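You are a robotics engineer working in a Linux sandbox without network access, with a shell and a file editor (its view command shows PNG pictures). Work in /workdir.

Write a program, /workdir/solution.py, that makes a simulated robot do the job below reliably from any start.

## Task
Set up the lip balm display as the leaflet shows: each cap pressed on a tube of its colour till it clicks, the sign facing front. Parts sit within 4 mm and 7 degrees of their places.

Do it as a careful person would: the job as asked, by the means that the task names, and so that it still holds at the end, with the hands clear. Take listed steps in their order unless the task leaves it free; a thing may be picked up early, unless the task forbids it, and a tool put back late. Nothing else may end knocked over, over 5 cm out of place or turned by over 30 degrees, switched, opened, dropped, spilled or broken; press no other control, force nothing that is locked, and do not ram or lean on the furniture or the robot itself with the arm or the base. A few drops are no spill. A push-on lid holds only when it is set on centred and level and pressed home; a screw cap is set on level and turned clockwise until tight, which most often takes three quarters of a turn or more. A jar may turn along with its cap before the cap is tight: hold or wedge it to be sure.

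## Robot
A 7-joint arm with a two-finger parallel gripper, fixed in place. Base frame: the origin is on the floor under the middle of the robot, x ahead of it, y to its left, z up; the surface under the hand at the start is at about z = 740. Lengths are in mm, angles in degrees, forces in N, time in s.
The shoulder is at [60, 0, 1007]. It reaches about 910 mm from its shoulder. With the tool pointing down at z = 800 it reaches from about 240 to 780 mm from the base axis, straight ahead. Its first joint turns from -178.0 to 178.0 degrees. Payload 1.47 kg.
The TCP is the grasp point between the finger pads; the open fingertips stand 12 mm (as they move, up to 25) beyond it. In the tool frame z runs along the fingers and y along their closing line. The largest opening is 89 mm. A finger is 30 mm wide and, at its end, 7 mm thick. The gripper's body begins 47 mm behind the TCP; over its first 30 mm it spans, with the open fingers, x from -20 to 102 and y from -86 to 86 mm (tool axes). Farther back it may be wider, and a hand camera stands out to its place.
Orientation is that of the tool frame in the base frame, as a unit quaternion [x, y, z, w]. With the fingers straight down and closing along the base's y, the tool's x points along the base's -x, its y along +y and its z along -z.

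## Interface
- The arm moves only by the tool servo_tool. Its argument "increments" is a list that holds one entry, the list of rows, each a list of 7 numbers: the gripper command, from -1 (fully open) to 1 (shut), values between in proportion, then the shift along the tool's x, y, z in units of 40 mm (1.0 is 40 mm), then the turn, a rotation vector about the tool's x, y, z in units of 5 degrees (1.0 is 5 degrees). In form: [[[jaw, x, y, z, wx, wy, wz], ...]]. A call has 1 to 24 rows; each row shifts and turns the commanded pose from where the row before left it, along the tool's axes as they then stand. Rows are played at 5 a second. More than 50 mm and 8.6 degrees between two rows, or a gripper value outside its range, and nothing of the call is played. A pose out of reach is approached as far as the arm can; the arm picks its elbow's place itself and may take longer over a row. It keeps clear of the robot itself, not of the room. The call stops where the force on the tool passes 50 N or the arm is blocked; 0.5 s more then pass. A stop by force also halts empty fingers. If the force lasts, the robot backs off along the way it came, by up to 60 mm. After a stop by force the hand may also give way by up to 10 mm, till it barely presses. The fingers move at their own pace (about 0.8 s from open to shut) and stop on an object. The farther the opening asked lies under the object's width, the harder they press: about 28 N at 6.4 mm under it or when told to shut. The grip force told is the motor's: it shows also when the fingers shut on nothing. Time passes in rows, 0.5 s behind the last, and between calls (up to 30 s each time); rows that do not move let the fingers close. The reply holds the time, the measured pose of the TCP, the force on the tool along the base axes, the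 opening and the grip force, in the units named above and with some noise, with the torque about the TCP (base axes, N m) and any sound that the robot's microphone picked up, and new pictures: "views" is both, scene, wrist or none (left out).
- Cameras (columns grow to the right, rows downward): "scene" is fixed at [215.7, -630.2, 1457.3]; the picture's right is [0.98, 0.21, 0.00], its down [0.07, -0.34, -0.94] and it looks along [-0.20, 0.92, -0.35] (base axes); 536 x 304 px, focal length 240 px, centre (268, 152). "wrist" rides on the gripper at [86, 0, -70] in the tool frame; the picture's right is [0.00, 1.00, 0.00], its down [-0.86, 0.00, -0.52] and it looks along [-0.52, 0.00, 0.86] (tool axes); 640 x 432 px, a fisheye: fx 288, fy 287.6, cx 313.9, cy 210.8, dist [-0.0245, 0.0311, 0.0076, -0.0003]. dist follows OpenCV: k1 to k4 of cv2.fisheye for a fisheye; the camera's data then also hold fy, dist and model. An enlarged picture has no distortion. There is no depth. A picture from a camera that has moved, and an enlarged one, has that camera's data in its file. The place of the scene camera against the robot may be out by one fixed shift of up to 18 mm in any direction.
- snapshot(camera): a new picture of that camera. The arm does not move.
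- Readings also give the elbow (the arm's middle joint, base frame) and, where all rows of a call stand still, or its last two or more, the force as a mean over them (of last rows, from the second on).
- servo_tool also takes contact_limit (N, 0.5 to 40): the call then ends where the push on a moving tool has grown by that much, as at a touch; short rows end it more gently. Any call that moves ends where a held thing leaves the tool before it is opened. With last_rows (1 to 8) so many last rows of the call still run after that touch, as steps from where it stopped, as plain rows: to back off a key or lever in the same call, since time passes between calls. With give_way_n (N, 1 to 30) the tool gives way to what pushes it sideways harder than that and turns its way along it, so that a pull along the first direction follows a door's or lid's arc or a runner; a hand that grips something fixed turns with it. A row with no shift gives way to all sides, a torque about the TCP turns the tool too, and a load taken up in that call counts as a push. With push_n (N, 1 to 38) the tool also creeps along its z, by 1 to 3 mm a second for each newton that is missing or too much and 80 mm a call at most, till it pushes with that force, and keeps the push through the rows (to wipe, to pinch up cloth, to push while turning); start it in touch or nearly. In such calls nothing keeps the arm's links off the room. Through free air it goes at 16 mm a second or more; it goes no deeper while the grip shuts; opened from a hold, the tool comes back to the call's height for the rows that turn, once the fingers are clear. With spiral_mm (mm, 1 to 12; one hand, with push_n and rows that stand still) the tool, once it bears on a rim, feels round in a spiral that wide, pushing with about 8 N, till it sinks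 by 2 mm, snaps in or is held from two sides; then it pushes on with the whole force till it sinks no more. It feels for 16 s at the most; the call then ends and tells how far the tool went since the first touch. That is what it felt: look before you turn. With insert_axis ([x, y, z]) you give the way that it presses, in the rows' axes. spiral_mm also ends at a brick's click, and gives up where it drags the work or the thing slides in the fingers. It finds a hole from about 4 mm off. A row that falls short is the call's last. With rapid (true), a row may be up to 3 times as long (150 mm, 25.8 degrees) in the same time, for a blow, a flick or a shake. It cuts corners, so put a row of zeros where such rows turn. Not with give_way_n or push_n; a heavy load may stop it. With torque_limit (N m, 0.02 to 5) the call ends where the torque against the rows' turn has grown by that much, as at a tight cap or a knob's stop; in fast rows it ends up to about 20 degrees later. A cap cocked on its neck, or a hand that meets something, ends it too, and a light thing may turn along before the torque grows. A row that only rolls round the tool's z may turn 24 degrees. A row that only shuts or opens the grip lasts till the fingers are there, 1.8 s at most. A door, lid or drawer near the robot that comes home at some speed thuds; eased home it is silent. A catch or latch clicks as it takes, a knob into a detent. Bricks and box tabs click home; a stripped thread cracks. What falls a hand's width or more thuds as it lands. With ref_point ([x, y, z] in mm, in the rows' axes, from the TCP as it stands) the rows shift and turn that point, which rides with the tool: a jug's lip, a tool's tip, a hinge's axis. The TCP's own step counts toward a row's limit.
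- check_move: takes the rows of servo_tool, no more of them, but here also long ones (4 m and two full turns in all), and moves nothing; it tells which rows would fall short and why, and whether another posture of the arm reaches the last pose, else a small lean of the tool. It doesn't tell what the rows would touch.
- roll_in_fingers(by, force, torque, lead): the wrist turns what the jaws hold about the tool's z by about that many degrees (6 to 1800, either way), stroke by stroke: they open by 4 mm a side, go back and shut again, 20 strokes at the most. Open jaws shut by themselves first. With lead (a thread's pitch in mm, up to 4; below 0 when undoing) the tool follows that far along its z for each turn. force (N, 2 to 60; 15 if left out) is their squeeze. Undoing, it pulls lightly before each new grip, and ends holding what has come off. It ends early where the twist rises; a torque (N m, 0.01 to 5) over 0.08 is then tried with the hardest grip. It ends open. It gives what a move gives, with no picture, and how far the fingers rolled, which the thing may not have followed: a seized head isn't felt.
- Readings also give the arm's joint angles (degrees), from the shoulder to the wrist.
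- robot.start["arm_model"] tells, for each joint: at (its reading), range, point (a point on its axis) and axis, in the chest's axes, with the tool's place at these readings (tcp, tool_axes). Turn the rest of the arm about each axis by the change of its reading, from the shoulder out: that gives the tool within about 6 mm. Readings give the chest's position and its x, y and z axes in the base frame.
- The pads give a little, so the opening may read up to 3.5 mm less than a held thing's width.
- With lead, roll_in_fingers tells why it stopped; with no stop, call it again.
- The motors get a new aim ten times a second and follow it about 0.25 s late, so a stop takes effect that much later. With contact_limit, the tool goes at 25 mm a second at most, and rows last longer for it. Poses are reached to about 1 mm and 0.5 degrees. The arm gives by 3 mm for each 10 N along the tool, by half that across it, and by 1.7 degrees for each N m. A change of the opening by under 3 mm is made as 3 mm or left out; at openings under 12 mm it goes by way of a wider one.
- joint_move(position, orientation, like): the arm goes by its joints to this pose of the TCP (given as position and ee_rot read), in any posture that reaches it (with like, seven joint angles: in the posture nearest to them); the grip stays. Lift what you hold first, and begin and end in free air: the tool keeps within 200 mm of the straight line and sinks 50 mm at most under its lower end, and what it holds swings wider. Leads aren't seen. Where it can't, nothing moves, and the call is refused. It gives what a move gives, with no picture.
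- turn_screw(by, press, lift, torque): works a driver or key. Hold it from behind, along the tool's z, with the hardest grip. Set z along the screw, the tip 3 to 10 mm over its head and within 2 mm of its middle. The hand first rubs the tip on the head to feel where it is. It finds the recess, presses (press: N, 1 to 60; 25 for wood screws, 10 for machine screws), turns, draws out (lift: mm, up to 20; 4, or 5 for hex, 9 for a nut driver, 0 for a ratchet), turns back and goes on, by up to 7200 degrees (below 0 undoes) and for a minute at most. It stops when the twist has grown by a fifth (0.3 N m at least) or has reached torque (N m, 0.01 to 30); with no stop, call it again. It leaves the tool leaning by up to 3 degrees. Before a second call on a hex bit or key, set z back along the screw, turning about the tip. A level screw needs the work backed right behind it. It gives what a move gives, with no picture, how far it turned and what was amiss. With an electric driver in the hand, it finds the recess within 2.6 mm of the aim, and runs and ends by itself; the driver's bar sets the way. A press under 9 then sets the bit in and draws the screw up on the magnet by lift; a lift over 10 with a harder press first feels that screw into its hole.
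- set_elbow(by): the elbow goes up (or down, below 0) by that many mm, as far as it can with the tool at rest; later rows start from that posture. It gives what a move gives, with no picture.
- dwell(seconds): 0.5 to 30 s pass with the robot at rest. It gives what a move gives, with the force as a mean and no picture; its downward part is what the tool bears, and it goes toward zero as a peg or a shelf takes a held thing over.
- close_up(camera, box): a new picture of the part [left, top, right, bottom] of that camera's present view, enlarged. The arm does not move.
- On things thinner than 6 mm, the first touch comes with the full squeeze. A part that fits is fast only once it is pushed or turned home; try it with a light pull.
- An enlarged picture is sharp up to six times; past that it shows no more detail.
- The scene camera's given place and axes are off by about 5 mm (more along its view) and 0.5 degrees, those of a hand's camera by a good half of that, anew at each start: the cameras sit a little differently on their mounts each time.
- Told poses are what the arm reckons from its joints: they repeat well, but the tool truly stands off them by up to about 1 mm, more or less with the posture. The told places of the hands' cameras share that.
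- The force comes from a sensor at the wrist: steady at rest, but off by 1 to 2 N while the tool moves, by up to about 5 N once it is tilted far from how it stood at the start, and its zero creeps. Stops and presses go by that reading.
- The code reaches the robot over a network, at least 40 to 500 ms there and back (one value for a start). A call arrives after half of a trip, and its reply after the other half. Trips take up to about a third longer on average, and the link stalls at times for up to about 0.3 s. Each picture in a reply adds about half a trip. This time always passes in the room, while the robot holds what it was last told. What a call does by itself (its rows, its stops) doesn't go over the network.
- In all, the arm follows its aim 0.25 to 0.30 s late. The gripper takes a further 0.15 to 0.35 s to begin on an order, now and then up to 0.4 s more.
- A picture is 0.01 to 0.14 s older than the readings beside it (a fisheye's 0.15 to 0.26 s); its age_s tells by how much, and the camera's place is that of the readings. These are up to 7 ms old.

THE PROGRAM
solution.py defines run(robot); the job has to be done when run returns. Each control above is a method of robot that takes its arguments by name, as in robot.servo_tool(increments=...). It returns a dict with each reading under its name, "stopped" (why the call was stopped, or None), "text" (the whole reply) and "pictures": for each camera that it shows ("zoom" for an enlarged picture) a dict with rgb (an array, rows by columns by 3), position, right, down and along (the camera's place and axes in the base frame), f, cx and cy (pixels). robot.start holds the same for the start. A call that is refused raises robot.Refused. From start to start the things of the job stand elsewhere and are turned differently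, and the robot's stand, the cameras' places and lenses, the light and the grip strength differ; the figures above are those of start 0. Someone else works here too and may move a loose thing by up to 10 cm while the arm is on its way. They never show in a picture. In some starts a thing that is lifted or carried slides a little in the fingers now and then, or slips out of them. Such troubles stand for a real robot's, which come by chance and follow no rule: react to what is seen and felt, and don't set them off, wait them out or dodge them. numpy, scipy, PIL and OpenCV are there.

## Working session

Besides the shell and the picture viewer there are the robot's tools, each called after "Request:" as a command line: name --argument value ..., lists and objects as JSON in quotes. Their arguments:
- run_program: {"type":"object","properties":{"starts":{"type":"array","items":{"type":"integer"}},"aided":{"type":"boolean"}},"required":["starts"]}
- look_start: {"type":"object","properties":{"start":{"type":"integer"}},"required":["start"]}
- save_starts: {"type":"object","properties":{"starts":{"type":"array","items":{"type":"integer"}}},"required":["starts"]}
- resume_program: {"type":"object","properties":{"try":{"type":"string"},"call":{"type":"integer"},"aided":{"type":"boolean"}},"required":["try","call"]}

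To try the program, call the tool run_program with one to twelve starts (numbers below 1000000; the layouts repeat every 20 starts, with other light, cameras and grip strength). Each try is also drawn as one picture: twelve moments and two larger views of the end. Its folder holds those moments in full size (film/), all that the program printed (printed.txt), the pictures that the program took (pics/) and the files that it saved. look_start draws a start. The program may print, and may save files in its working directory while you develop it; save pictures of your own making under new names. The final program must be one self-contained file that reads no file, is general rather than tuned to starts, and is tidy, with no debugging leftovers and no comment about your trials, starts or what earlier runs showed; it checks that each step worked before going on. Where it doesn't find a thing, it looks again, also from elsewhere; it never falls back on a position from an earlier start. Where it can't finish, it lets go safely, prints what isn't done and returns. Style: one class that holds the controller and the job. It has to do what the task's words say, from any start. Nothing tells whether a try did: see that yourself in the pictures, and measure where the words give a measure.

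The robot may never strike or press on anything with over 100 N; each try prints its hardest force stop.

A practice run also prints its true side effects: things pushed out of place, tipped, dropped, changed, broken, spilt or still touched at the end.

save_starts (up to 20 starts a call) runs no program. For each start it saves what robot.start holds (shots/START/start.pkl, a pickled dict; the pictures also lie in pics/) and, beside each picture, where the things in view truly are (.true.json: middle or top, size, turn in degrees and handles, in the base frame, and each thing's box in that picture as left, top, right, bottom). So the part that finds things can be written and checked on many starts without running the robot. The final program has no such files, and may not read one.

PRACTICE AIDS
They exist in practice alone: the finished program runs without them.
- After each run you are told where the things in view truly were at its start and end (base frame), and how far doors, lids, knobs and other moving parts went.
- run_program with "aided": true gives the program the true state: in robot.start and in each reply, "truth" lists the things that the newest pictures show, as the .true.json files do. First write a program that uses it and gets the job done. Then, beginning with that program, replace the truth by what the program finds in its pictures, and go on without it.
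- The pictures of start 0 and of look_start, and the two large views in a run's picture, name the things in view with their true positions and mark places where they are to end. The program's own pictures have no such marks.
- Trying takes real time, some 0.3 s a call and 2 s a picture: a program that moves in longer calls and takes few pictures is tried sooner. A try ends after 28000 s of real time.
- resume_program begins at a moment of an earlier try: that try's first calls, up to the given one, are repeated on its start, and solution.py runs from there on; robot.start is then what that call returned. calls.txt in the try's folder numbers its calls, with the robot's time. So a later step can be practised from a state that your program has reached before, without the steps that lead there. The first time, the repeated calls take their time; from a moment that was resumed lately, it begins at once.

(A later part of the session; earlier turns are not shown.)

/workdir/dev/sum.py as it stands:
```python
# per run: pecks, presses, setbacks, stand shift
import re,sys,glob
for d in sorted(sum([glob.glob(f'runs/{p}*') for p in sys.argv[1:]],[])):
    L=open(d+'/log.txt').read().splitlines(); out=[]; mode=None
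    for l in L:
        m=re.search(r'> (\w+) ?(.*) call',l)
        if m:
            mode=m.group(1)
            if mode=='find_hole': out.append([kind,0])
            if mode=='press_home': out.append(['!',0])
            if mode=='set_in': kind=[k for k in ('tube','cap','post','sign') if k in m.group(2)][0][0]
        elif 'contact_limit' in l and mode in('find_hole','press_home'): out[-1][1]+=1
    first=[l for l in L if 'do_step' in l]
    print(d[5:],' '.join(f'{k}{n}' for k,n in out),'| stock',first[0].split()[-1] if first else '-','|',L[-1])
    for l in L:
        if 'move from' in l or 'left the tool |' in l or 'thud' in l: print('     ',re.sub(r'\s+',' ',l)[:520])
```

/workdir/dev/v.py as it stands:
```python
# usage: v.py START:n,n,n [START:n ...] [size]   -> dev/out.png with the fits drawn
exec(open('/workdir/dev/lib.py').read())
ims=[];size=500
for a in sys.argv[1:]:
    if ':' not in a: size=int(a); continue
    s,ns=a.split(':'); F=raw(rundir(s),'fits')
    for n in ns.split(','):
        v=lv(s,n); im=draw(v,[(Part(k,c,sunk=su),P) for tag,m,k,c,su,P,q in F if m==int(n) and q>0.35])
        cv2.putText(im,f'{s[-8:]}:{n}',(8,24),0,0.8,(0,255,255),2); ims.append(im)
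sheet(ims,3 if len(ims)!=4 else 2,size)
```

Request:
run_program --starts '[24,25,27,32,33,34,35,36,37,38,39]' --aided true

```text
start 24: the program ran to its end; ended at 478 s after 309 calls; force stops 0; side effects: none; picture: runs/020_start24/film.png
truly, at the start (base frame, mm): display stand middle [459.0, 263.0, 766.0], turned 52.0 degrees; mint lip balm middle [354.0, 425.0, 776.0], turned -99.0 degrees; rose lip balm middle [286.0, 415.0, 776.0], turned -74.0 degrees; honey lip balm middle [349.0, 493.0, 776.0], turned -49.0 degrees; mint lip balm middle [322.0, 386.0, 776.0], turned -24.0 degrees; rose lip balm middle [385.0, 464.0, 776.0], turned 1.0 degrees; honey lip balm middle [318.0, 454.0, 776.0], turned 26.0 degrees; sign post middle [669.0, 212.0, 806.0], turned -56.0 degrees; sign post middle [702.0, 163.0, 806.0], turned -146.0 degrees; display sign middle [716.0, 208.0, 781.0], turned -56.0 degrees; balm cap middle [492.0, 58.0, 757.0], turned 148.0 degrees; balm cap middle [584.0, 119.0, 757.0], turned 148.0 degrees; balm cap middle [557.0, 76.0, 757.0], turned 148.0 degrees; balm cap middle [536.0, 158.0, 757.0], turned 115.0 degrees; balm cap middle [509.0, 123.0, 757.0], turned 138.0 degrees; balm cap middle [531.0, 34.0, 757.0], turned 148.0 degrees
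truly, at the end (base frame, mm): display stand middle [459.0, 263.0, 766.0], turned 52.0 degrees; mint lip balm middle [467.0, 201.0, 781.0], turned 163.0 degrees; rose lip balm middle [457.0, 265.0, 803.0], turned -81.0 degrees; honey lip balm middle [443.0, 371.0, 771.0], turned -94.0 degrees; mint lip balm middle [430.0, 230.0, 803.0], turned 12.0 degrees; rose lip balm middle [494.0, 236.0, 781.0], turned -155.0 degrees; honey lip balm middle [485.0, 300.0, 803.0], turned -89.0 degrees; sign post middle [669.0, 212.0, 806.0], turned -56.0 degrees; sign post middle [702.0, 163.0, 806.0], turned -146.0 degrees; display sign middle [716.0, 208.0, 781.0], turned -56.0 degrees; balm cap middle [430.0, 230.0, 830.0], turned -173.0 degrees; balm cap middle [584.0, 119.0, 757.0], turned 148.0 degrees; balm cap middle [557.0, 76.0, 757.0], turned 148.0 degrees; balm cap middle [536.0, 158.0, 757.0], turned 115.0 degrees; balm cap middle [457.0, 265.0, 830.0], turned 164.0 degrees; balm cap middle [485.0, 300.0, 830.0], turned 177.0 degrees
honey tube of the front row: a move fell short (stopped in row 10: the held thing left the tool; the commanded pose is now the measured one)
honey tube of the front row: the tube can't be gripped where it is
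honey tube of the front row: the tube can't be gripped where it is
honey tube of the front row: the tube can't be gripped where it is
honey tube of the front row: the tube can't be gripped where it is
honey tube of the front row: the tube can't be gripped where it is
Not done: honey tube of the front row, mint cap of the front row, rose cap of the front row, honey cap of the front row, left post, right post, sign

start 25: the program ran to its end; ended at 1265 s after 871 calls; force stops 0; side effects: none; picture: runs/020_start25/film.png
truly, at the start (base frame, mm): display stand middle [474.0, 286.0, 766.0], turned 64.0 degrees; mint lip balm middle [380.0, 439.0, 776.0], turned -120.0 degrees; rose lip balm middle [314.0, 454.0, 776.0], turned -95.0 degrees; honey lip balm middle [400.0, 504.0, 776.0], turned -70.0 degrees; mint lip balm middle [337.0, 414.0, 776.0], turned -45.0 degrees; rose lip balm middle [423.0, 464.0, 776.0], turned -20.0 degrees; honey lip balm middle [357.0, 479.0, 776.0], turned 5.0 degrees; sign post middle [679.0, 248.0, 806.0], turned -44.0 degrees; sign post middle [723.0, 206.0, 806.0], turned -134.0 degrees; display sign middle [726.0, 253.0, 781.0], turned -44.0 degrees; balm cap middle [509.0, 75.0, 757.0], turned 122.0 degrees; balm cap middle [618.0, 89.0, 757.0], turned 122.0 degrees; balm cap middle [576.0, 63.0, 757.0], turned 122.0 degrees; balm cap middle [594.0, 128.0, 757.0], turned 122.0 degrees; balm cap middle [538.0, 111.0, 757.0], turned -65.0 degrees; balm cap middle [517.0, 37.0, 757.0], turned 142.0 degrees
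truly, at the end (base frame, mm): display stand middle [474.0, 286.0, 766.0], turned 64.0 degrees; mint lip balm middle [495.0, 227.0, 781.0], turned 156.0 degrees; rose lip balm middle [472.0, 288.0, 803.0], turned -106.0 degrees; honey lip balm middle [534.0, 307.0, 781.0], turned -152.0 degrees; mint lip balm middle [453.0, 247.0, 803.0], turned -86.0 degrees; rose lip balm middle [515.0, 267.0, 781.0], turned -139.0 degrees; honey lip balm middle [492.0, 328.0, 803.0], turned -81.0 degrees; sign post middle [679.0, 248.0, 806.0], turned -44.0 degrees; sign post middle [723.0, 206.0, 806.0], turned -134.0 degrees; display sign middle [726.0, 253.0, 781.0], turned -44.0 degrees; balm cap middle [453.0, 247.0, 830.0], turned 145.0 degrees; balm cap middle [618.0, 89.0, 757.0], turned 122.0 degrees; balm cap middle [576.0, 63.0, 757.0], turned 122.0 degrees; balm cap middle [500.0, 143.0, 748.0], turned 83.0 degrees; balm cap middle [472.0, 288.0, 830.0], turned -22.0 degrees; balm cap middle [492.0, 328.0, 830.0], turned -169.0 degrees
mint cap of the front row: a move fell short (stopped in row 5: the held thing left the tool; the commanded pose is now the measured one)
mint cap of the front row: the cap won't go in
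mint cap of the front row: the cap won't go in
mint cap of the front row: the cap won't go in
mint cap of the front row: the cap won't go in
mint cap of the front row: a move fell short (stopped in row 5: the held thing left the tool; the commanded pose is now the measured one)
Not done: mint cap of the front row, rose cap of the front row, honey cap of the front row, left post, right post, sign

start 27: the program ran to its end; ended at 658 s after 352 calls; force stops 0; side effects: none; picture: runs/020_start27/film.png
truly, at the start (base frame, mm): display stand middle [437.0, -236.0, 766.0], turned 8.0 degrees; mint lip balm middle [311.0, -90.0, 776.0], turned -161.0 degrees; rose lip balm middle [270.0, -35.0, 776.0], turned -136.0 degrees; honey lip balm middle [369.0, -54.0, 776.0], turned -111.0 degrees; mint lip balm middle [262.0, -80.0, 776.0], turned -86.0 degrees; rose lip balm middle [360.0, -99.0, 776.0], turned -61.0 degrees; honey lip balm middle [319.0, -45.0, 776.0], turned -36.0 degrees; sign post middle [475.0, -411.0, 806.0], turned -87.0 degrees; sign post middle [478.0, -470.0, 806.0], turned -177.0 degrees; display sign middle [513.0, -439.0, 781.0], turned -87.0 degrees; balm cap middle [262.0, -346.0, 757.0], turned 106.0 degrees; balm cap middle [354.0, -405.0, 757.0], turned 94.0 degrees; balm cap middle [304.0, -409.0, 757.0], turned 94.0 degrees; balm cap middle [351.0, -360.0, 757.0], turned 94.0 degrees; balm cap middle [301.0, -363.0, 757.0], turned 94.0 degrees; balm cap middle [254.0, -412.0, 757.0], turned 94.0 degrees
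truly, at the end (base frame, mm): display stand middle [437.0, -236.0, 766.0], turned 8.0 degrees; mint lip balm middle [399.0, -287.0, 781.0], turned 144.0 degrees; rose lip balm middle [437.0, -234.0, 803.0], turned -142.0 degrees; honey lip balm middle [489.0, -275.0, 781.0], turned -175.0 degrees; mint lip balm middle [393.0, -241.0, 803.0], turned -33.0 degrees; rose lip balm middle [444.0, -282.0, 781.0], turned -67.0 degrees; honey lip balm middle [482.0, -228.0, 803.0], turned 48.0 degrees; sign post middle [363.0, -197.0, 824.0], turned 8.0 degrees; sign post middle [497.0, -177.0, 824.0], turned -172.0 degrees; display sign middle [431.0, -187.0, 875.0], turned 8.0 degrees; balm cap middle [393.0, -241.0, 831.0], turned 145.0 degrees; balm cap middle [444.0, -282.0, 809.0], turned 61.0 degrees; balm cap middle [489.0, -275.0, 808.0], turned 75.0 degrees; balm cap middle [399.0, -287.0, 808.0], turned 56.0 degrees; balm cap middle [437.0, -234.0, 830.0], turned 137.0 degrees; balm cap middle [482.0, -228.0, 830.0], turned 151.0 degrees
The display is set up.

start 32: the program ran to its end; ended at 656 s after 354 calls; force stops 0; side effects: none; picture: runs/020_start32/film.png
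truly, at the start (base frame, mm): display stand middle [400.0, 279.0, 766.0], turned -173.0 degrees; mint lip balm middle [304.0, 463.0, 776.0], turned -116.0 degrees; rose lip balm middle [237.0, 474.0, 776.0], turned -91.0 degrees; honey lip balm middle [320.0, 529.0, 776.0], turned -66.0 degrees; mint lip balm middle [263.0, 436.0, 776.0], turned -41.0 degrees; rose lip balm middle [346.0, 491.0, 776.0], turned -16.0 degrees; honey lip balm middle [279.0, 502.0, 776.0], turned 9.0 degrees; sign post middle [593.0, 340.0, 806.0], turned -50.0 degrees; sign post middle [632.0, 294.0, 806.0], turned -140.0 degrees; display sign middle [640.0, 340.0, 781.0], turned -50.0 degrees; balm cap middle [476.0, 118.0, 757.0], turned 127.0 degrees; balm cap middle [583.0, 141.0, 757.0], turned 127.0 degrees; balm cap middle [543.0, 111.0, 757.0], turned 127.0 degrees; balm cap middle [556.0, 178.0, 757.0], turned 127.0 degrees; balm cap middle [516.0, 148.0, 757.0], turned 127.0 degrees; balm cap middle [503.0, 81.0, 757.0], turned 127.0 degrees
truly, at the end (base frame, mm): display stand middle [400.0, 279.0, 766.0], turned -173.0 degrees; mint lip balm middle [440.0, 330.0, 781.0], turned -80.0 degrees; rose lip balm middle [401.0, 277.0, 803.0], turned -132.0 degrees; honey lip balm middle [350.0, 319.0, 781.0], turned -31.0 degrees; mint lip balm middle [446.0, 283.0, 803.0], turned -124.0 degrees; rose lip balm middle [395.0, 325.0, 781.0], turned -8.0 degrees; honey lip balm middle [356.0, 272.0, 803.0], turned -89.0 degrees; sign post middle [474.0, 238.0, 825.0], turned -174.0 degrees; sign post middle [339.0, 222.0, 824.0], turned 7.0 degrees; display sign middle [406.0, 230.0, 875.0], turned -173.0 degrees; balm cap middle [446.0, 283.0, 831.0], turned 133.0 degrees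; balm cap middle [395.0, 325.0, 808.0], turned -145.0 degrees; balm cap middle [350.0, 319.0, 808.0], turned -144.0 degrees; balm cap middle [440.0, 330.0, 808.0], turned -159.0 degrees; balm cap middle [401.0, 277.0, 830.0], turned 128.0 degrees; balm cap middle [356.0, 272.0, 830.0], turned 133.0 degrees
The display is set up.

start 33: the program ran to its end; ended at 696 s after 392 calls; force stops 0; side effects: none; picture: runs/020_start33/film.png
truly, at the start (base frame, mm): display stand middle [491.0, -98.0, 766.0], turned 167.0 degrees; mint lip balm middle [538.0, 86.0, 776.0], turned -127.0 degrees; rose lip balm middle [474.0, 109.0, 776.0], turned -102.0 degrees; honey lip balm middle [565.0, 148.0, 776.0], turned -77.0 degrees; mint lip balm middle [492.0, 66.0, 776.0], turned -52.0 degrees; rose lip balm middle [584.0, 106.0, 776.0], turned -27.0 degrees; honey lip balm middle [520.0, 128.0, 776.0], turned -2.0 degrees; sign post middle [514.0, -269.0, 806.0], turned -81.0 degrees; sign post middle [524.0, -328.0, 806.0], turned -171.0 degrees; display sign middle [555.0, -293.0, 781.0], turned -81.0 degrees; balm cap middle [312.0, -264.0, 757.0], turned 88.0 degrees; balm cap middle [411.0, -313.0, 757.0], turned 88.0 degrees; balm cap middle [361.0, -312.0, 757.0], turned 88.0 degrees; balm cap middle [430.0, -253.0, 757.0], turned 28.0 degrees; balm cap middle [362.0, -266.0, 757.0], turned 88.0 degrees; balm cap middle [311.0, -310.0, 757.0], turned 88.0 degrees
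truly, at the end (base frame, mm): display stand middle [491.0, -98.0, 766.0], turned 167.0 degrees; mint lip balm middle [545.0, -65.0, 781.0], turned 139.0 degrees; rose lip balm middle [491.0, -100.0, 803.0], turned -131.0 degrees; honey lip balm middle [458.0, -44.0, 781.0], turned -12.0 degrees; mint lip balm middle [535.0, -110.0, 803.0], turned 6.0 degrees; rose lip balm middle [501.0, -54.0, 781.0], turned 90.0 degrees; honey lip balm middle [447.0, -90.0, 803.0], turned 21.0 degrees; sign post middle [545.0, -162.0, 824.0], turned 167.0 degrees; sign post middle [413.0, -131.0, 824.0], turned -13.0 degrees; display sign middle [479.0, -147.0, 875.0], turned 166.0 degrees; balm cap middle [535.0, -110.0, 830.0], turned 130.0 degrees; balm cap middle [501.0, -54.0, 808.0], turned -136.0 degrees; balm cap middle [458.0, -44.0, 808.0], turned -148.0 degrees; balm cap middle [545.0, -65.0, 808.0], turned -170.0 degrees; balm cap middle [491.0, -100.0, 831.0], turned 118.0 degrees; balm cap middle [447.0, -90.0, 830.0], turned 129.0 degrees
The display is set up.

start 34: the program ran to its end; ended at 724 s after 363 calls; force stops 0; side effects: none; picture: runs/020_start34/film.png
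truly, at the start (base frame, mm): display stand middle [460.0, 266.0, 766.0], turned -178.0 degrees; mint lip balm middle [271.0, 321.0, 776.0], turned -123.0 degrees; rose lip balm middle [205.0, 340.0, 776.0], turned -98.0 degrees; honey lip balm middle [294.0, 385.0, 776.0], turned -73.0 degrees; mint lip balm middle [226.0, 299.0, 776.0], turned -48.0 degrees; rose lip balm middle [315.0, 344.0, 776.0], turned -23.0 degrees; honey lip balm middle [250.0, 362.0, 776.0], turned 2.0 degrees; sign post middle [643.0, 176.0, 806.0], turned -55.0 degrees; sign post middle [677.0, 126.0, 806.0], turned -145.0 degrees; display sign middle [690.0, 172.0, 781.0], turned -55.0 degrees; balm cap middle [491.0, 7.0, 757.0], turned 152.0 degrees; balm cap middle [579.0, 73.0, 757.0], turned 152.0 degrees; balm cap middle [555.0, 29.0, 757.0], turned 152.0 degrees; balm cap middle [551.0, 84.0, 757.0], turned -25.0 degrees; balm cap middle [515.0, 51.0, 757.0], turned 152.0 degrees; balm cap middle [531.0, -15.0, 757.0], turned 152.0 degrees
truly, at the end (base frame, mm): display stand middle [460.0, 266.0, 766.0], turned -178.0 degrees; mint lip balm middle [504.0, 312.0, 781.0], turned -91.0 degrees; rose lip balm middle [461.0, 264.0, 803.0], turned -139.0 degrees; honey lip balm middle [414.0, 310.0, 781.0], turned -44.0 degrees; mint lip balm middle [506.0, 265.0, 803.0], turned -88.0 degrees; rose lip balm middle [459.0, 311.0, 781.0], turned -19.0 degrees; honey lip balm middle [416.0, 263.0, 803.0], turned -90.0 degrees; sign post middle [530.0, 218.0, 824.0], turned -178.0 degrees; sign post middle [394.0, 213.0, 824.0], turned 2.0 degrees; display sign middle [462.0, 216.0, 875.0], turned -178.0 degrees; balm cap middle [506.0, 265.0, 830.0], turned 173.0 degrees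; balm cap middle [459.0, 311.0, 808.0], turned -79.0 degrees; balm cap middle [414.0, 310.0, 808.0], turned -111.0 degrees; balm cap middle [504.0, 312.0, 808.0], turned 70.0 degrees; balm cap middle [461.0, 264.0, 830.0], turned 167.0 degrees; balm cap middle [416.0, 263.0, 830.0], turned 173.0 degrees
The display is set up.

start 35: the program ran to its end; ended at 582 s after 350 calls; force stops 0; side effects: none; picture: runs/020_start35/film.png
truly, at the start (base frame, mm): display stand middle [372.0, 245.0, 766.0], turned 129.0 degrees; mint lip balm middle [281.0, 426.0, 776.0], turned -136.0 degrees; rose lip balm middle [221.0, 458.0, 776.0], turned -111.0 degrees; honey lip balm middle [318.0, 482.0, 776.0], turned -86.0 degrees; mint lip balm middle [233.0, 413.0, 776.0], turned -61.0 degrees; rose lip balm middle [329.0, 438.0, 776.0], turned -36.0 degrees; honey lip balm middle [270.0, 470.0, 776.0], turned -11.0 degrees; sign post middle [544.0, 315.0, 806.0], turned -46.0 degrees; sign post middle [586.0, 272.0, 806.0], turned -136.0 degrees; display sign middle [592.0, 319.0, 781.0], turned -46.0 degrees; balm cap middle [510.0, 103.0, 757.0], turned 20.0 degrees; balm cap middle [596.0, 147.0, 757.0], turned 143.0 degrees; balm cap middle [566.0, 107.0, 757.0], turned 143.0 degrees; balm cap middle [559.0, 175.0, 757.0], turned 143.0 degrees; balm cap middle [529.0, 135.0, 757.0], turned 143.0 degrees; balm cap middle [555.0, 72.0, 757.0], turned -125.0 degrees
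truly, at the end (base frame, mm): display stand middle [372.0, 245.0, 766.0], turned 129.0 degrees; mint lip balm middle [435.0, 239.0, 781.0], turned -151.0 degrees; rose lip balm middle [370.0, 244.0, 803.0], turned -58.0 degrees; honey lip balm middle [378.0, 308.0, 781.0], turned -110.0 degrees; mint lip balm middle [399.0, 209.0, 803.0], turned -142.0 degrees; rose lip balm middle [407.0, 274.0, 781.0], turned -74.0 degrees; honey lip balm middle [342.0, 279.0, 803.0], turned -7.0 degrees; sign post middle [376.0, 161.0, 824.0], turned 129.0 degrees; sign post middle [290.0, 266.0, 824.0], turned -51.0 degrees; display sign middle [333.0, 213.0, 875.0], turned 129.0 degrees; balm cap middle [399.0, 209.0, 830.0], turned 39.0 degrees; balm cap middle [407.0, 274.0, 808.0], turned 172.0 degrees; balm cap middle [378.0, 308.0, 808.0], turned 176.0 degrees; balm cap middle [435.0, 239.0, 808.0], turned 177.0 degrees; balm cap middle [370.0, 244.0, 830.0], turned 97.0 degrees; balm cap middle [342.0, 279.0, 830.0], turned -67.0 degrees
The display is set up.

start 36: the program ran to its end; ended at 589 s after 348 calls; force stops 0; side effects: none; picture: runs/020_start36/film.png
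truly, at the start (base frame, mm): display stand middle [465.0, 179.0, 766.0], turned -43.0 degrees; mint lip balm middle [401.0, 429.0, 776.0], turned -128.0 degrees; rose lip balm middle [337.0, 453.0, 776.0], turned -103.0 degrees; honey lip balm middle [429.0, 491.0, 776.0], turned -78.0 degrees; mint lip balm middle [354.0, 410.0, 776.0], turned -53.0 degrees; rose lip balm middle [447.0, 448.0, 776.0], turned -28.0 degrees; honey lip balm middle [383.0, 472.0, 776.0], turned -3.0 degrees; sign post middle [711.0, 211.0, 806.0], turned -51.0 degrees; sign post middle [749.0, 165.0, 806.0], turned -141.0 degrees; display sign middle [758.0, 211.0, 781.0], turned -51.0 degrees; balm cap middle [574.0, 13.0, 757.0], turned 29.0 degrees; balm cap middle [673.0, 65.0, 757.0], turned 135.0 degrees; balm cap middle [647.0, 11.0, 757.0], turned 16.0 degrees; balm cap middle [641.0, 97.0, 757.0], turned 135.0 degrees; balm cap middle [605.0, 62.0, 757.0], turned 135.0 degrees; balm cap middle [603.0, -6.0, 757.0], turned 135.0 degrees
truly, at the end (base frame, mm): display stand middle [465.0, 179.0, 766.0], turned -43.0 degrees; mint lip balm middle [402.0, 178.0, 781.0], turned -138.0 degrees; rose lip balm middle [467.0, 181.0, 803.0], turned -177.0 degrees; honey lip balm middle [468.0, 116.0, 781.0], turned -109.0 degrees; mint lip balm middle [434.0, 212.0, 803.0], turned -135.0 degrees; rose lip balm middle [434.0, 146.0, 781.0], turned -73.0 degrees; honey lip balm middle [500.0, 150.0, 803.0], turned -139.0 degrees; sign post middle [450.0, 263.0, 825.0], turned -43.0 degrees; sign post middle [549.0, 169.0, 824.0], turned 137.0 degrees; display sign middle [499.0, 217.0, 875.0], turned -43.0 degrees; balm cap middle [434.0, 212.0, 830.0], turned 81.0 degrees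; balm cap middle [434.0, 146.0, 808.0], turned 175.0 degrees; balm cap middle [468.0, 116.0, 808.0], turned 59.0 degrees; balm cap middle [402.0, 178.0, 808.0], turned -169.0 degrees; balm cap middle [467.0, 181.0, 830.0], turned 98.0 degrees; balm cap middle [500.0, 150.0, 830.0], turned 115.0 degrees
The display is set up.

start 37: the program ran to its end; ended at 680 s after 426 calls; force stops 0; side effects: none; picture: runs/020_start37/film.png
truly, at the start (base frame, mm): display stand middle [438.0, -84.0, 766.0], turned 108.0 degrees; mint lip balm middle [543.0, 101.0, 776.0], turned -159.0 degrees; rose lip balm middle [501.0, 155.0, 776.0], turned -134.0 degrees; honey lip balm middle [599.0, 138.0, 776.0], turned -109.0 degrees; mint lip balm middle [493.0, 109.0, 776.0], turned -84.0 degrees; rose lip balm middle [592.0, 93.0, 776.0], turned -59.0 degrees; honey lip balm middle [550.0, 146.0, 776.0], turned -34.0 degrees; sign post middle [542.0, -280.0, 806.0], turned -98.0 degrees; sign post middle [533.0, -340.0, 806.0], turned 172.0 degrees; display sign middle [574.0, -315.0, 781.0], turned -98.0 degrees; balm cap middle [313.0, -246.0, 757.0], turned 59.0 degrees; balm cap middle [407.0, -302.0, 757.0], turned 95.0 degrees; balm cap middle [358.0, -307.0, 757.0], turned 95.0 degrees; balm cap middle [395.0, -243.0, 757.0], turned 49.0 degrees; balm cap middle [353.0, -261.0, 757.0], turned 95.0 degrees; balm cap middle [308.0, -312.0, 757.0], turned 95.0 degrees
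truly, at the end (base frame, mm): display stand middle [438.0, -84.0, 766.0], turned 108.0 degrees; mint lip balm middle [495.0, -113.0, 781.0], turned -149.0 degrees; rose lip balm middle [437.0, -85.0, 803.0], turned 169.0 degrees; honey lip balm middle [468.0, -27.0, 781.0], turned -103.0 degrees; mint lip balm middle [450.0, -128.0, 803.0], turned -170.0 degrees; rose lip balm middle [482.0, -70.0, 781.0], turned -98.0 degrees; honey lip balm middle [423.0, -42.0, 803.0], turned 178.0 degrees; sign post middle [412.0, -164.0, 824.0], turned 108.0 degrees; sign post middle [370.0, -34.0, 824.0], turned -72.0 degrees; display sign middle [391.0, -100.0, 875.0], turned 108.0 degrees; balm cap middle [450.0, -128.0, 830.0], turned 68.0 degrees; balm cap middle [482.0, -70.0, 808.0], turned 143.0 degrees; balm cap middle [468.0, -27.0, 808.0], turned 175.0 degrees; balm cap middle [495.0, -113.0, 808.0], turned 97.0 degrees; balm cap middle [437.0, -85.0, 830.0], turned 84.0 degrees; balm cap middle [423.0, -42.0, 830.0], turned 89.0 degrees
The display is set up.

start 38: the program ran to its end; ended at 797 s after 457 calls; force stops 0; side effects: none; picture: runs/020_start38/film.png
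truly, at the start (base frame, mm): display stand middle [477.0, 216.0, 766.0], turned 75.0 degrees; mint lip balm middle [452.0, 450.0, 776.0], turned -111.0 degrees; rose lip balm middle [384.0, 454.0, 776.0], turned -86.0 degrees; honey lip balm middle [462.0, 517.0, 776.0], turned -61.0 degrees; mint lip balm middle [413.0, 419.0, 776.0], turned -36.0 degrees; rose lip balm middle [491.0, 482.0, 776.0], turned -11.0 degrees; honey lip balm middle [423.0, 486.0, 776.0], turned 14.0 degrees; sign post middle [714.0, 221.0, 806.0], turned -44.0 degrees; sign post middle [757.0, 179.0, 806.0], turned -134.0 degrees; display sign middle [761.0, 226.0, 781.0], turned -44.0 degrees; balm cap middle [589.0, 79.0, 757.0], turned 127.0 degrees; balm cap middle [696.0, 103.0, 757.0], turned 127.0 degrees; balm cap middle [656.0, 73.0, 757.0], turned 127.0 degrees; balm cap middle [669.0, 139.0, 757.0], turned 127.0 degrees; balm cap middle [629.0, 109.0, 757.0], turned 127.0 degrees; balm cap middle [626.0, 30.0, 757.0], turned -121.0 degrees
truly, at the end (base frame, mm): display stand middle [477.0, 216.0, 766.0], turned 75.0 degrees; mint lip balm middle [509.0, 161.0, 781.0], turned -170.0 degrees; rose lip balm middle [475.0, 217.0, 803.0], turned -96.0 degrees; honey lip balm middle [532.0, 248.0, 781.0], turned -120.0 degrees; mint lip balm middle [464.0, 174.0, 803.0], turned -51.0 degrees; rose lip balm middle [521.0, 205.0, 781.0], turned -117.0 degrees; honey lip balm middle [487.0, 261.0, 803.0], turned -60.0 degrees; sign post middle [411.0, 162.0, 825.0], turned 75.0 degrees; sign post middle [446.0, 297.0, 825.0], turned -105.0 degrees; display sign middle [428.0, 230.0, 869.0], turned 75.0 degrees; balm cap middle [464.0, 174.0, 830.0], turned 158.0 degrees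; balm cap middle [521.0, 205.0, 808.0], turned 116.0 degrees; balm cap middle [532.0, 248.0, 808.0], turned 105.0 degrees; balm cap middle [509.0, 161.0, 808.0], turned 150.0 degrees; balm cap middle [475.0, 217.0, 830.0], turned 177.0 degrees; balm cap middle [487.0, 261.0, 830.0], turned -69.0 degrees
rose tube of the back row: a move fell short (out of reach)
rose tube of the back row: a move fell short (out of reach)
The display is set up.

start 39: the program ran to its end; ended at 742 s after 365 calls; force stops 0; side effects: none; picture: runs/020_start39/film.png
truly, at the start (base frame, mm): display stand middle [273.0, 434.0, 766.0], turned -87.0 degrees; mint lip balm middle [132.0, 520.0, 776.0], turned -76.0 degrees; rose lip balm middle [74.0, 485.0, 776.0], turned -51.0 degrees; honey lip balm middle [101.0, 581.0, 776.0], turned -26.0 degrees; mint lip balm middle [119.0, 472.0, 776.0], turned -1.0 degrees; rose lip balm middle [146.0, 568.0, 776.0], turned 24.0 degrees; honey lip balm middle [88.0, 533.0, 776.0], turned 49.0 degrees; sign post middle [421.0, 564.0, 806.0], turned 7.0 degrees; sign post middle [481.0, 571.0, 806.0], turned -83.0 degrees; display sign middle [447.0, 604.0, 781.0], turned 7.0 degrees; balm cap middle [418.0, 323.0, 757.0], turned -102.0 degrees; balm cap middle [468.0, 440.0, 757.0], turned -174.0 degrees; balm cap middle [473.0, 390.0, 757.0], turned -174.0 degrees; balm cap middle [422.0, 436.0, 757.0], turned -174.0 degrees; balm cap middle [427.0, 386.0, 757.0], turned -174.0 degrees; balm cap middle [478.0, 341.0, 757.0], turned -174.0 degrees
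truly, at the end (base frame, mm): display stand middle [273.0, 434.0, 766.0], turned -87.0 degrees; mint lip balm middle [225.0, 477.0, 781.0], turned 33.0 degrees; rose lip balm middle [275.0, 434.0, 803.0], turned -63.0 degrees; honey lip balm middle [231.0, 386.0, 781.0], turned -109.0 degrees; mint lip balm middle [272.0, 479.0, 803.0], turned -103.0 degrees; rose lip balm middle [228.0, 431.0, 781.0], turned -115.0 degrees; honey lip balm middle [277.0, 389.0, 803.0], turned -35.0 degrees; sign post middle [319.0, 505.0, 824.0], turned -87.0 degrees; sign post middle [326.0, 369.0, 824.0], turned 93.0 degrees; display sign middle [323.0, 438.0, 875.0], turned -87.0 degrees; balm cap middle [272.0, 479.0, 830.0], turned -66.0 degrees; balm cap middle [228.0, 431.0, 808.0], turned 143.0 degrees; balm cap middle [231.0, 386.0, 808.0], turned 154.0 degrees; balm cap middle [225.0, 477.0, 808.0], turned 146.0 degrees; balm cap middle [275.0, 434.0, 830.0], turned -138.0 degrees; balm cap middle [277.0, 389.0, 830.0], turned -115.0 degrees
The display is set up.
```

```bash
cd /workdir; python dev/sum.py $(ls runs | tail -1 | cut -c1-3)
```

```text
020_start24 t4 t1 t1 c1 !1 c1 !2 c1 !2 t1 t1 | stock 34 | [ 478.3] end cpu 77
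      [ 350.4] call 216 {} p [470.7, 336.6, 945.9] F [-0.3, 0.0, 0.1] w 0.0 q7 45.4 | row 10: the held thing left the tool | thud
      [ 350.4] move from [349.4 493.5 945.2] yaw 55.0 lean 179.9 to [522. 271. 944.9] yaw -37.8 lean 180.0 at [470.7 336.6 945.9] yaw -10.4 lean 179.8 over -151 [61.0, 13.5, -23.8, 104.9, 6.1, 62.6, 45.4] [134.1, 91.1, 1280.8] time_s: 350.4 position: [470.7, 336.6, 945.9] ee_rot: [0.996, -0.091, 0.001, -0.001] wrist_force: [-0.3, 0.0, 0.1] moment: [-0.03, -0.05, -0.01] gripper_width: 0.0 grip_force: 19.0 joint angles: [61.0, 13.5, -23.8, 104.9, 6.1, 62.6, 45.4] elbow: [134.1, 91.1, 1280.8] joints allow a turn about the t
020_start25 t1 t1 t1 c1 !1 c1 !1 c1 !2 t1 t1 t1 c29 c29 c29 c29 c29 c29 c29 c29 | stock 41 | [1264.7] end cpu 92
      [ 394.7] call 234 {} p [515.2, 204.5, 915.2] F [-0.6, 0.1, 0.4] w 0.0 q7 20.9 | row 5: the held thing left the tool | thud
      [ 394.7] move from [592.7 127.9 915.3] yaw 18.8 lean 179.9 to [493.5 225.9 915.2] yaw -26.1 lean 180.0 at [515.2 204.5 915.2] yaw -16.1 lean 179.8 over -192 [90.3, 24.6, -73.2, 114.4, 27.0, 60.8, 20.9] [110.1, 136.0, 1266.9] time_s: 394.7 position: [515.2, 204.5, 915.2] ee_rot: [0.99, -0.14, 0.002, 0.0] wrist_force: [-0.6, 0.1, 0.4] moment: [0.0, -0.08, 0.01] gripper_width: 0.0 grip_force: 22.4 joint angles: [90.3, 24.6, -73.2, 114.4, 27.0, 60.8, 20.9] elbow: [110.1, 136.0, 1266.9] joints allow a turn about the too
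      [1245.4] call 861 {} p [383.2, 200.9, 1027.2] F [0.3, -0.5, 0.2] w 0.0 q7 61.3 | row 5: the held thing left the tool | thud, thud
      [1245.4] move from [ 330.8 188.3 1080. ] yaw 34.8 lean 150.0 to [495.4 226.3 915.2] yaw -26.1 lean 179.9 at [ 383.2 200.9 1027.2] yaw 15.2 lean 159.7 over -321 [102.5, -57.4, -46.4, 139.4, -55.5, 78.0, 61.3] [146.0, -213.8, 1195.1] time_s: 1245.4 position: [383.2, 200.9, 1027.2] ee_rot: [0.976, 0.13, 0.175, -0.023] wrist_force: [0.3, -0.5, 0.2] moment: [0.04, 0.05, 0.02] gripper_width: 0.0 grip_force: 22.3 joint angles: [102.5, -57.4, -46.4, 139.4, -55.5, 78.0, 61.3] elbow: [146.0, -213.8, 1195.1] joints allow a tu
020_start27 t1 t1 t1 c1 c1 !1 c1 !1 t1 t1 t1 c1 !1 c1 c1 !1 p1 p4 s2 | stock 52 | [ 657.6] end cpu 39
020_start32 t1 t1 t4 c1 c1 !1 c1 !1 t1 t1 t1 c1 !2 c1 !1 c1 !1 p5 p1 s2 | stock 39 | [ 655.8] end cpu 37
020_start33 t1 t1 t1 c1 !1 c1 c1 !1 t1 t1 t1 c1 !2 c1 !1 c1 !1 p26 !1 p1 s2 | stock 36 | [ 695.9] end cpu 33
020_start34 t1 t1 t1 c1 !2 c1 !1 c1 !1 t1 t1 t1 c1 !3 c1 !2 c1 !1 p1 p4 s1 !1 | stock 40 | [ 724.0] end cpu 36
020_start35 t1 t1 t1 c1 !1 c1 !2 c1 !1 t1 t1 t1 c1 !1 c1 !1 c1 !2 p1 p1 s2 | stock 40 | [ 581.6] end cpu 39
020_start36 t1 t1 t1 c1 !1 c1 !1 c1 !1 t1 t1 t1 c1 !1 c1 !1 c1 !1 p3 p1 s2 | stock 40 | [ 589.3] end cpu 39
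020_start37 t1 t1 t1 c1 !1 c1 !1 c1 !1 t1 t1 t1 c1 !1 c1 !1 c1 !1 p29 p4 !1 p1 s2 | stock 50 | [ 680.2] end cpu 45
020_start38 t1 t1 t1 c1 !1 c1 !1 c1 !1 t1 t1 t1 c1 !1 c1 !1 c1 !2 p2 p2 s6 !1 | stock 43 | [ 796.8] end cpu 85
      [ 126.1] move from [384.4 453.6 910.9] yaw 57.8 lean 179.6 to [384.9 454.4 848.5] yaw 58.0 lean 180.0 at [384.4 453.4 879.8] yaw 57.7 lean 179.9 over -146 [175.4, -63.3, -93.6, 98.8, -64.1, 82.8, 34.0] [327.3, 30.9, 1136.1] time_s: 126.1 position: [384.4, 453.4, 879.8] ee_rot: [0.876, 0.483, 0.001, 0.0] wrist_force: [-0.1, 0.0, -0.1] moment: [0.01, -0.01, 0.0] gripper_width: 25.2 grip_force: 0.1 joint angles: [175.4, -63.3, -93.6, 98.8, -64.1, 82.8, 34.0] elbow: [327.3, 30.9, 1136.1] out of reach, approached as far
      [ 194.4] move from [385.7 454. 829. ] yaw 59.6 lean 179.9 to [385.7 454. 945. ] yaw 59.6 lean 179.9 at [386.9 453.9 875.9] yaw 59.6 lean 179.9 over -145 [175.5, -70.4, -88.9, 98.0, -70.4, 88.3, 33.8] [339.2, 30.9, 1106.0] time_s: 194.4 position: [386.9, 453.9, 875.9] ee_rot: [0.868, 0.497, 0.0, -0.001] wrist_force: [0.0, 0.0, -0.4] moment: [0.01, 0.01, -0.01] gripper_width: 15.1 grip_force: 28.0 joint angles: [175.5, -70.4, -88.9, 98.0, -70.4, 88.3, 33.8] elbow: [339.2, 30.9, 1106.0] out of reach, approached as far
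020_start39 t1 t1 t1 c1 !1 c1 !1 c1 !1 t1 t1 t1 c1 !2 c1 !1 c1 !1 p6 p1 s2 | stock 47 | [ 742.0] end cpu 43
```

```bash
cd /workdir; grep -A40 "do_step sign" runs/020_start38/log.txt | cut -c1-165 | awk '{$1=$1};1'; echo; grep -A60 "394.7.*left the tool |" runs/020_start25/log.txt | grep -E "cap mint|> |call" | cut -c1-165 | awk '{$1=$1};1' | head -22; ls runs/020_start38/v*.pkl | tail -1
```

```text
[ 733.7] > do_step sign call 424
[ 733.7] > pick sign call 424
[ 738.7] loc v134 sign [766.8 230.7 746. ] yaw -43.5 lean 3.1 q 0.80 err [ 4.4 3.5 -0.1] tilt 5 yaw -44.0
[ 741.1] loc v135 sign [771.7 223.9 746. ] yaw -43.4 lean 2.1 q 0.91 err [ 9.5 -2.5 -0. ] tilt 5 yaw -44.0
[ 745.5] call 430 {'contact_limit': 5.0} p [766.3, 223.5, 817.0] F [0.3, -0.1, -0.1] w 25.2 q7 50.8 | |
[ 749.3] > set_in sign call 432
[ 755.8] hold v136 sign [426.4 213.2 899.4] yaw 75.9 lean 8.8 q 0.90 err [ 1. -0.7 -8. ] tilt 0 yaw 76.0
[ 755.8] hold [-11.38 -0. 70.48] -> [-27.35 -0.12 75.08] turn [ 0.33 -8.82 -0.15]
[ 755.8] loc v136 stand [477.8 216.7 740. ] yaw 75.6 lean 0.0 q 0.90 err [0.8 0.7 0. ] tilt 0 yaw 75.0
[ 755.8] > find_hole call 435
[ 761.9] call 437 {'contact_limit': 5.0} p [430.1, 228.9, 947.4] F [0.2, 0.2, 0.7] w 2.8 q7 -44.2 | row 16: touch |
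[ 764.7] call 439 {'contact_limit': 5.0} p [430.5, 228.2, 947.5] F [0.1, 0.0, 0.7] w 2.8 q7 -44.3 | row 5: touch |
[ 767.6] call 441 {'contact_limit': 5.0} p [430.3, 228.9, 947.3] F [0.1, -0.2, 1.2] w 2.8 q7 -44.4 | row 5: touch |
[ 770.4] call 443 {'contact_limit': 5.0} p [429.4, 229.7, 947.3] F [0.3, 0.1, 1.0] w 2.8 q7 -44.2 | row 5: touch |
[ 773.2] call 445 {'contact_limit': 5.0} p [428.0, 228.6, 947.1] F [0.2, 0.0, 1.2] w 2.8 q7 -44.1 | row 5: touch |
[ 778.5] call 447 {'contact_limit': 5.0} p [428.8, 227.3, 916.4] F [0.3, 0.3, 0.4] w 2.8 q7 -47.5 | |
[ 778.5] > release call 447
[ 782.2] > inspect sign call 449
[ 782.2] loc v137 sign [428.8 226. 840. ] yaw 75.9 lean 0.3 q 0.87 err [ 0.8 -0.9 -5. ] tilt 9 yaw 75.0
[ 782.2] > press_home sign call 450
[ 791.8] call 454 {'contact_limit': 8} p [429.0, 226.1, 929.5] F [0.4, 0.5, 2.7] w 0.0 q7 -39.2 | |
[ 795.5] > withdraw call 456
[ 796.8] end cpu 85

[ 394.7] call 234 {} p [515.2, 204.5, 915.2] F [-0.6, 0.1, 0.4] w 0.0 q7 20.9 | row 5: the held thing left the tool | thud
[ 394.7] > get_clear call 234
[ 397.4] > do_step mint cap of the front row call 236
[ 397.4] > find_stand call 236
[ 406.1] > inspect mint cap of the front row call 239
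[ 406.1] loc v63 cap mint [497.4 224. 799. ] yaw 63.9 lean 0.2 q 0.62 err [ 44.4 -23. -22. ] tilt 0 yaw 145.0
[ 406.1] > take_stock call 240
[ 410.0] loc v65 cap mint [599.4 262.2 748. ] yaw 5.2 lean 0.0 q 0.79 err [-3.6 -1.8 8. ] tilt 180 yaw 82.0
[ 410.0] loc v65 cap mint [603.8 263.1 740. ] yaw -3.7 lean 0.0 q 0.81 err [ 0.8 -0.9 -0. ] tilt 180 yaw 82.0
[ 410.0] loc v65 cap mint [588.1 258.9 748. ] yaw 0.0 lean 0.0 q 0.28
[ 410.0] loc v65 cap mint [727.3 273.6 748. ] yaw -0.0 lean 0.0 q 0.50 err [124.3 9.6 8. ] tilt 180 yaw 82.0
[ 410.0] loc v65 cap mint [721.4 302.2 748. ] yaw 0.1 lean 0.0 q 0.40 err [118.4 38.2 8. ] tilt 180 yaw 82.0
[ 410.0] loc v65 cap mint [728.2 304.2 740. ] yaw 0.0 lean 0.0 q 0.46 err [125.2 40.2 -0. ] tilt 180 yaw 82.0
[ 410.0] loc v65 cap mint [756. 236.5 748. ] yaw 1.7 lean 0.0 q 0.51 err [153. -27.5 8. ] tilt 180 yaw 82.0
[ 410.0] loc v65 cap mint [768.1 224.6 748. ] yaw 0.0 lean 0.0 q 0.35 err [165.1 -39.4 8. ] tilt 180 yaw 82.0
[ 410.0] loc v66 cap mint [769.6 223.5 748. ] yaw -0.0 lean 0.0 q 0.44 err [166.6 -40.5 8. ] tilt 180 yaw 82.0
[ 410.0] loc v66 cap mint [779.4 223.6 748. ] yaw -1.5 lean 0.0 q 0.58 err [176.4 -40.4 8. ] tilt 180 yaw 82.0
[ 410.0] loc v66 cap mint [788.6 239.7 748. ] yaw -0.8 lean 0.0 q 0.38 err [185.6 -24.3 8. ] tilt 180 yaw 82.0
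[ 410.0] loc v67 cap mint [773.8 53. 748. ] yaw -0.0 lean 0.0 q 0.54 err [155.8 -36. 0. ] tilt 0 yaw 122.0
[ 410.0] loc v67 cap mint [776.3 27.8 748. ] yaw -0.0 lean 0.0 q 0.52 err [158.3 -61.2 0. ] tilt 0 yaw 122.0
[ 410.0] loc v67 cap mint [763.9 39.5 748. ] yaw 0.0 lean 0.0 q 0.42 err [145.9 -49.5 -0. ] tilt 0 yaw 122.0
[ 410.0] loc v67 cap mint [795.4 20. 748. ] yaw -8.8 lean 0.0 q 0.65 err [177.4 -69. -0. ] tilt 0 yaw 122.0
runs/020_start38/v137.pkl
```

```bash
cd /workdir; python dev/v.py 38:134,135,136,137 25:65 24:$(grep "tube honey" runs/020_start24/log.txt | grep -E "q 0.[89]" | tail -1 | grep -o "v[0-9]*" | head -1 | tr -d v) 520
```

```text
(no output)
```

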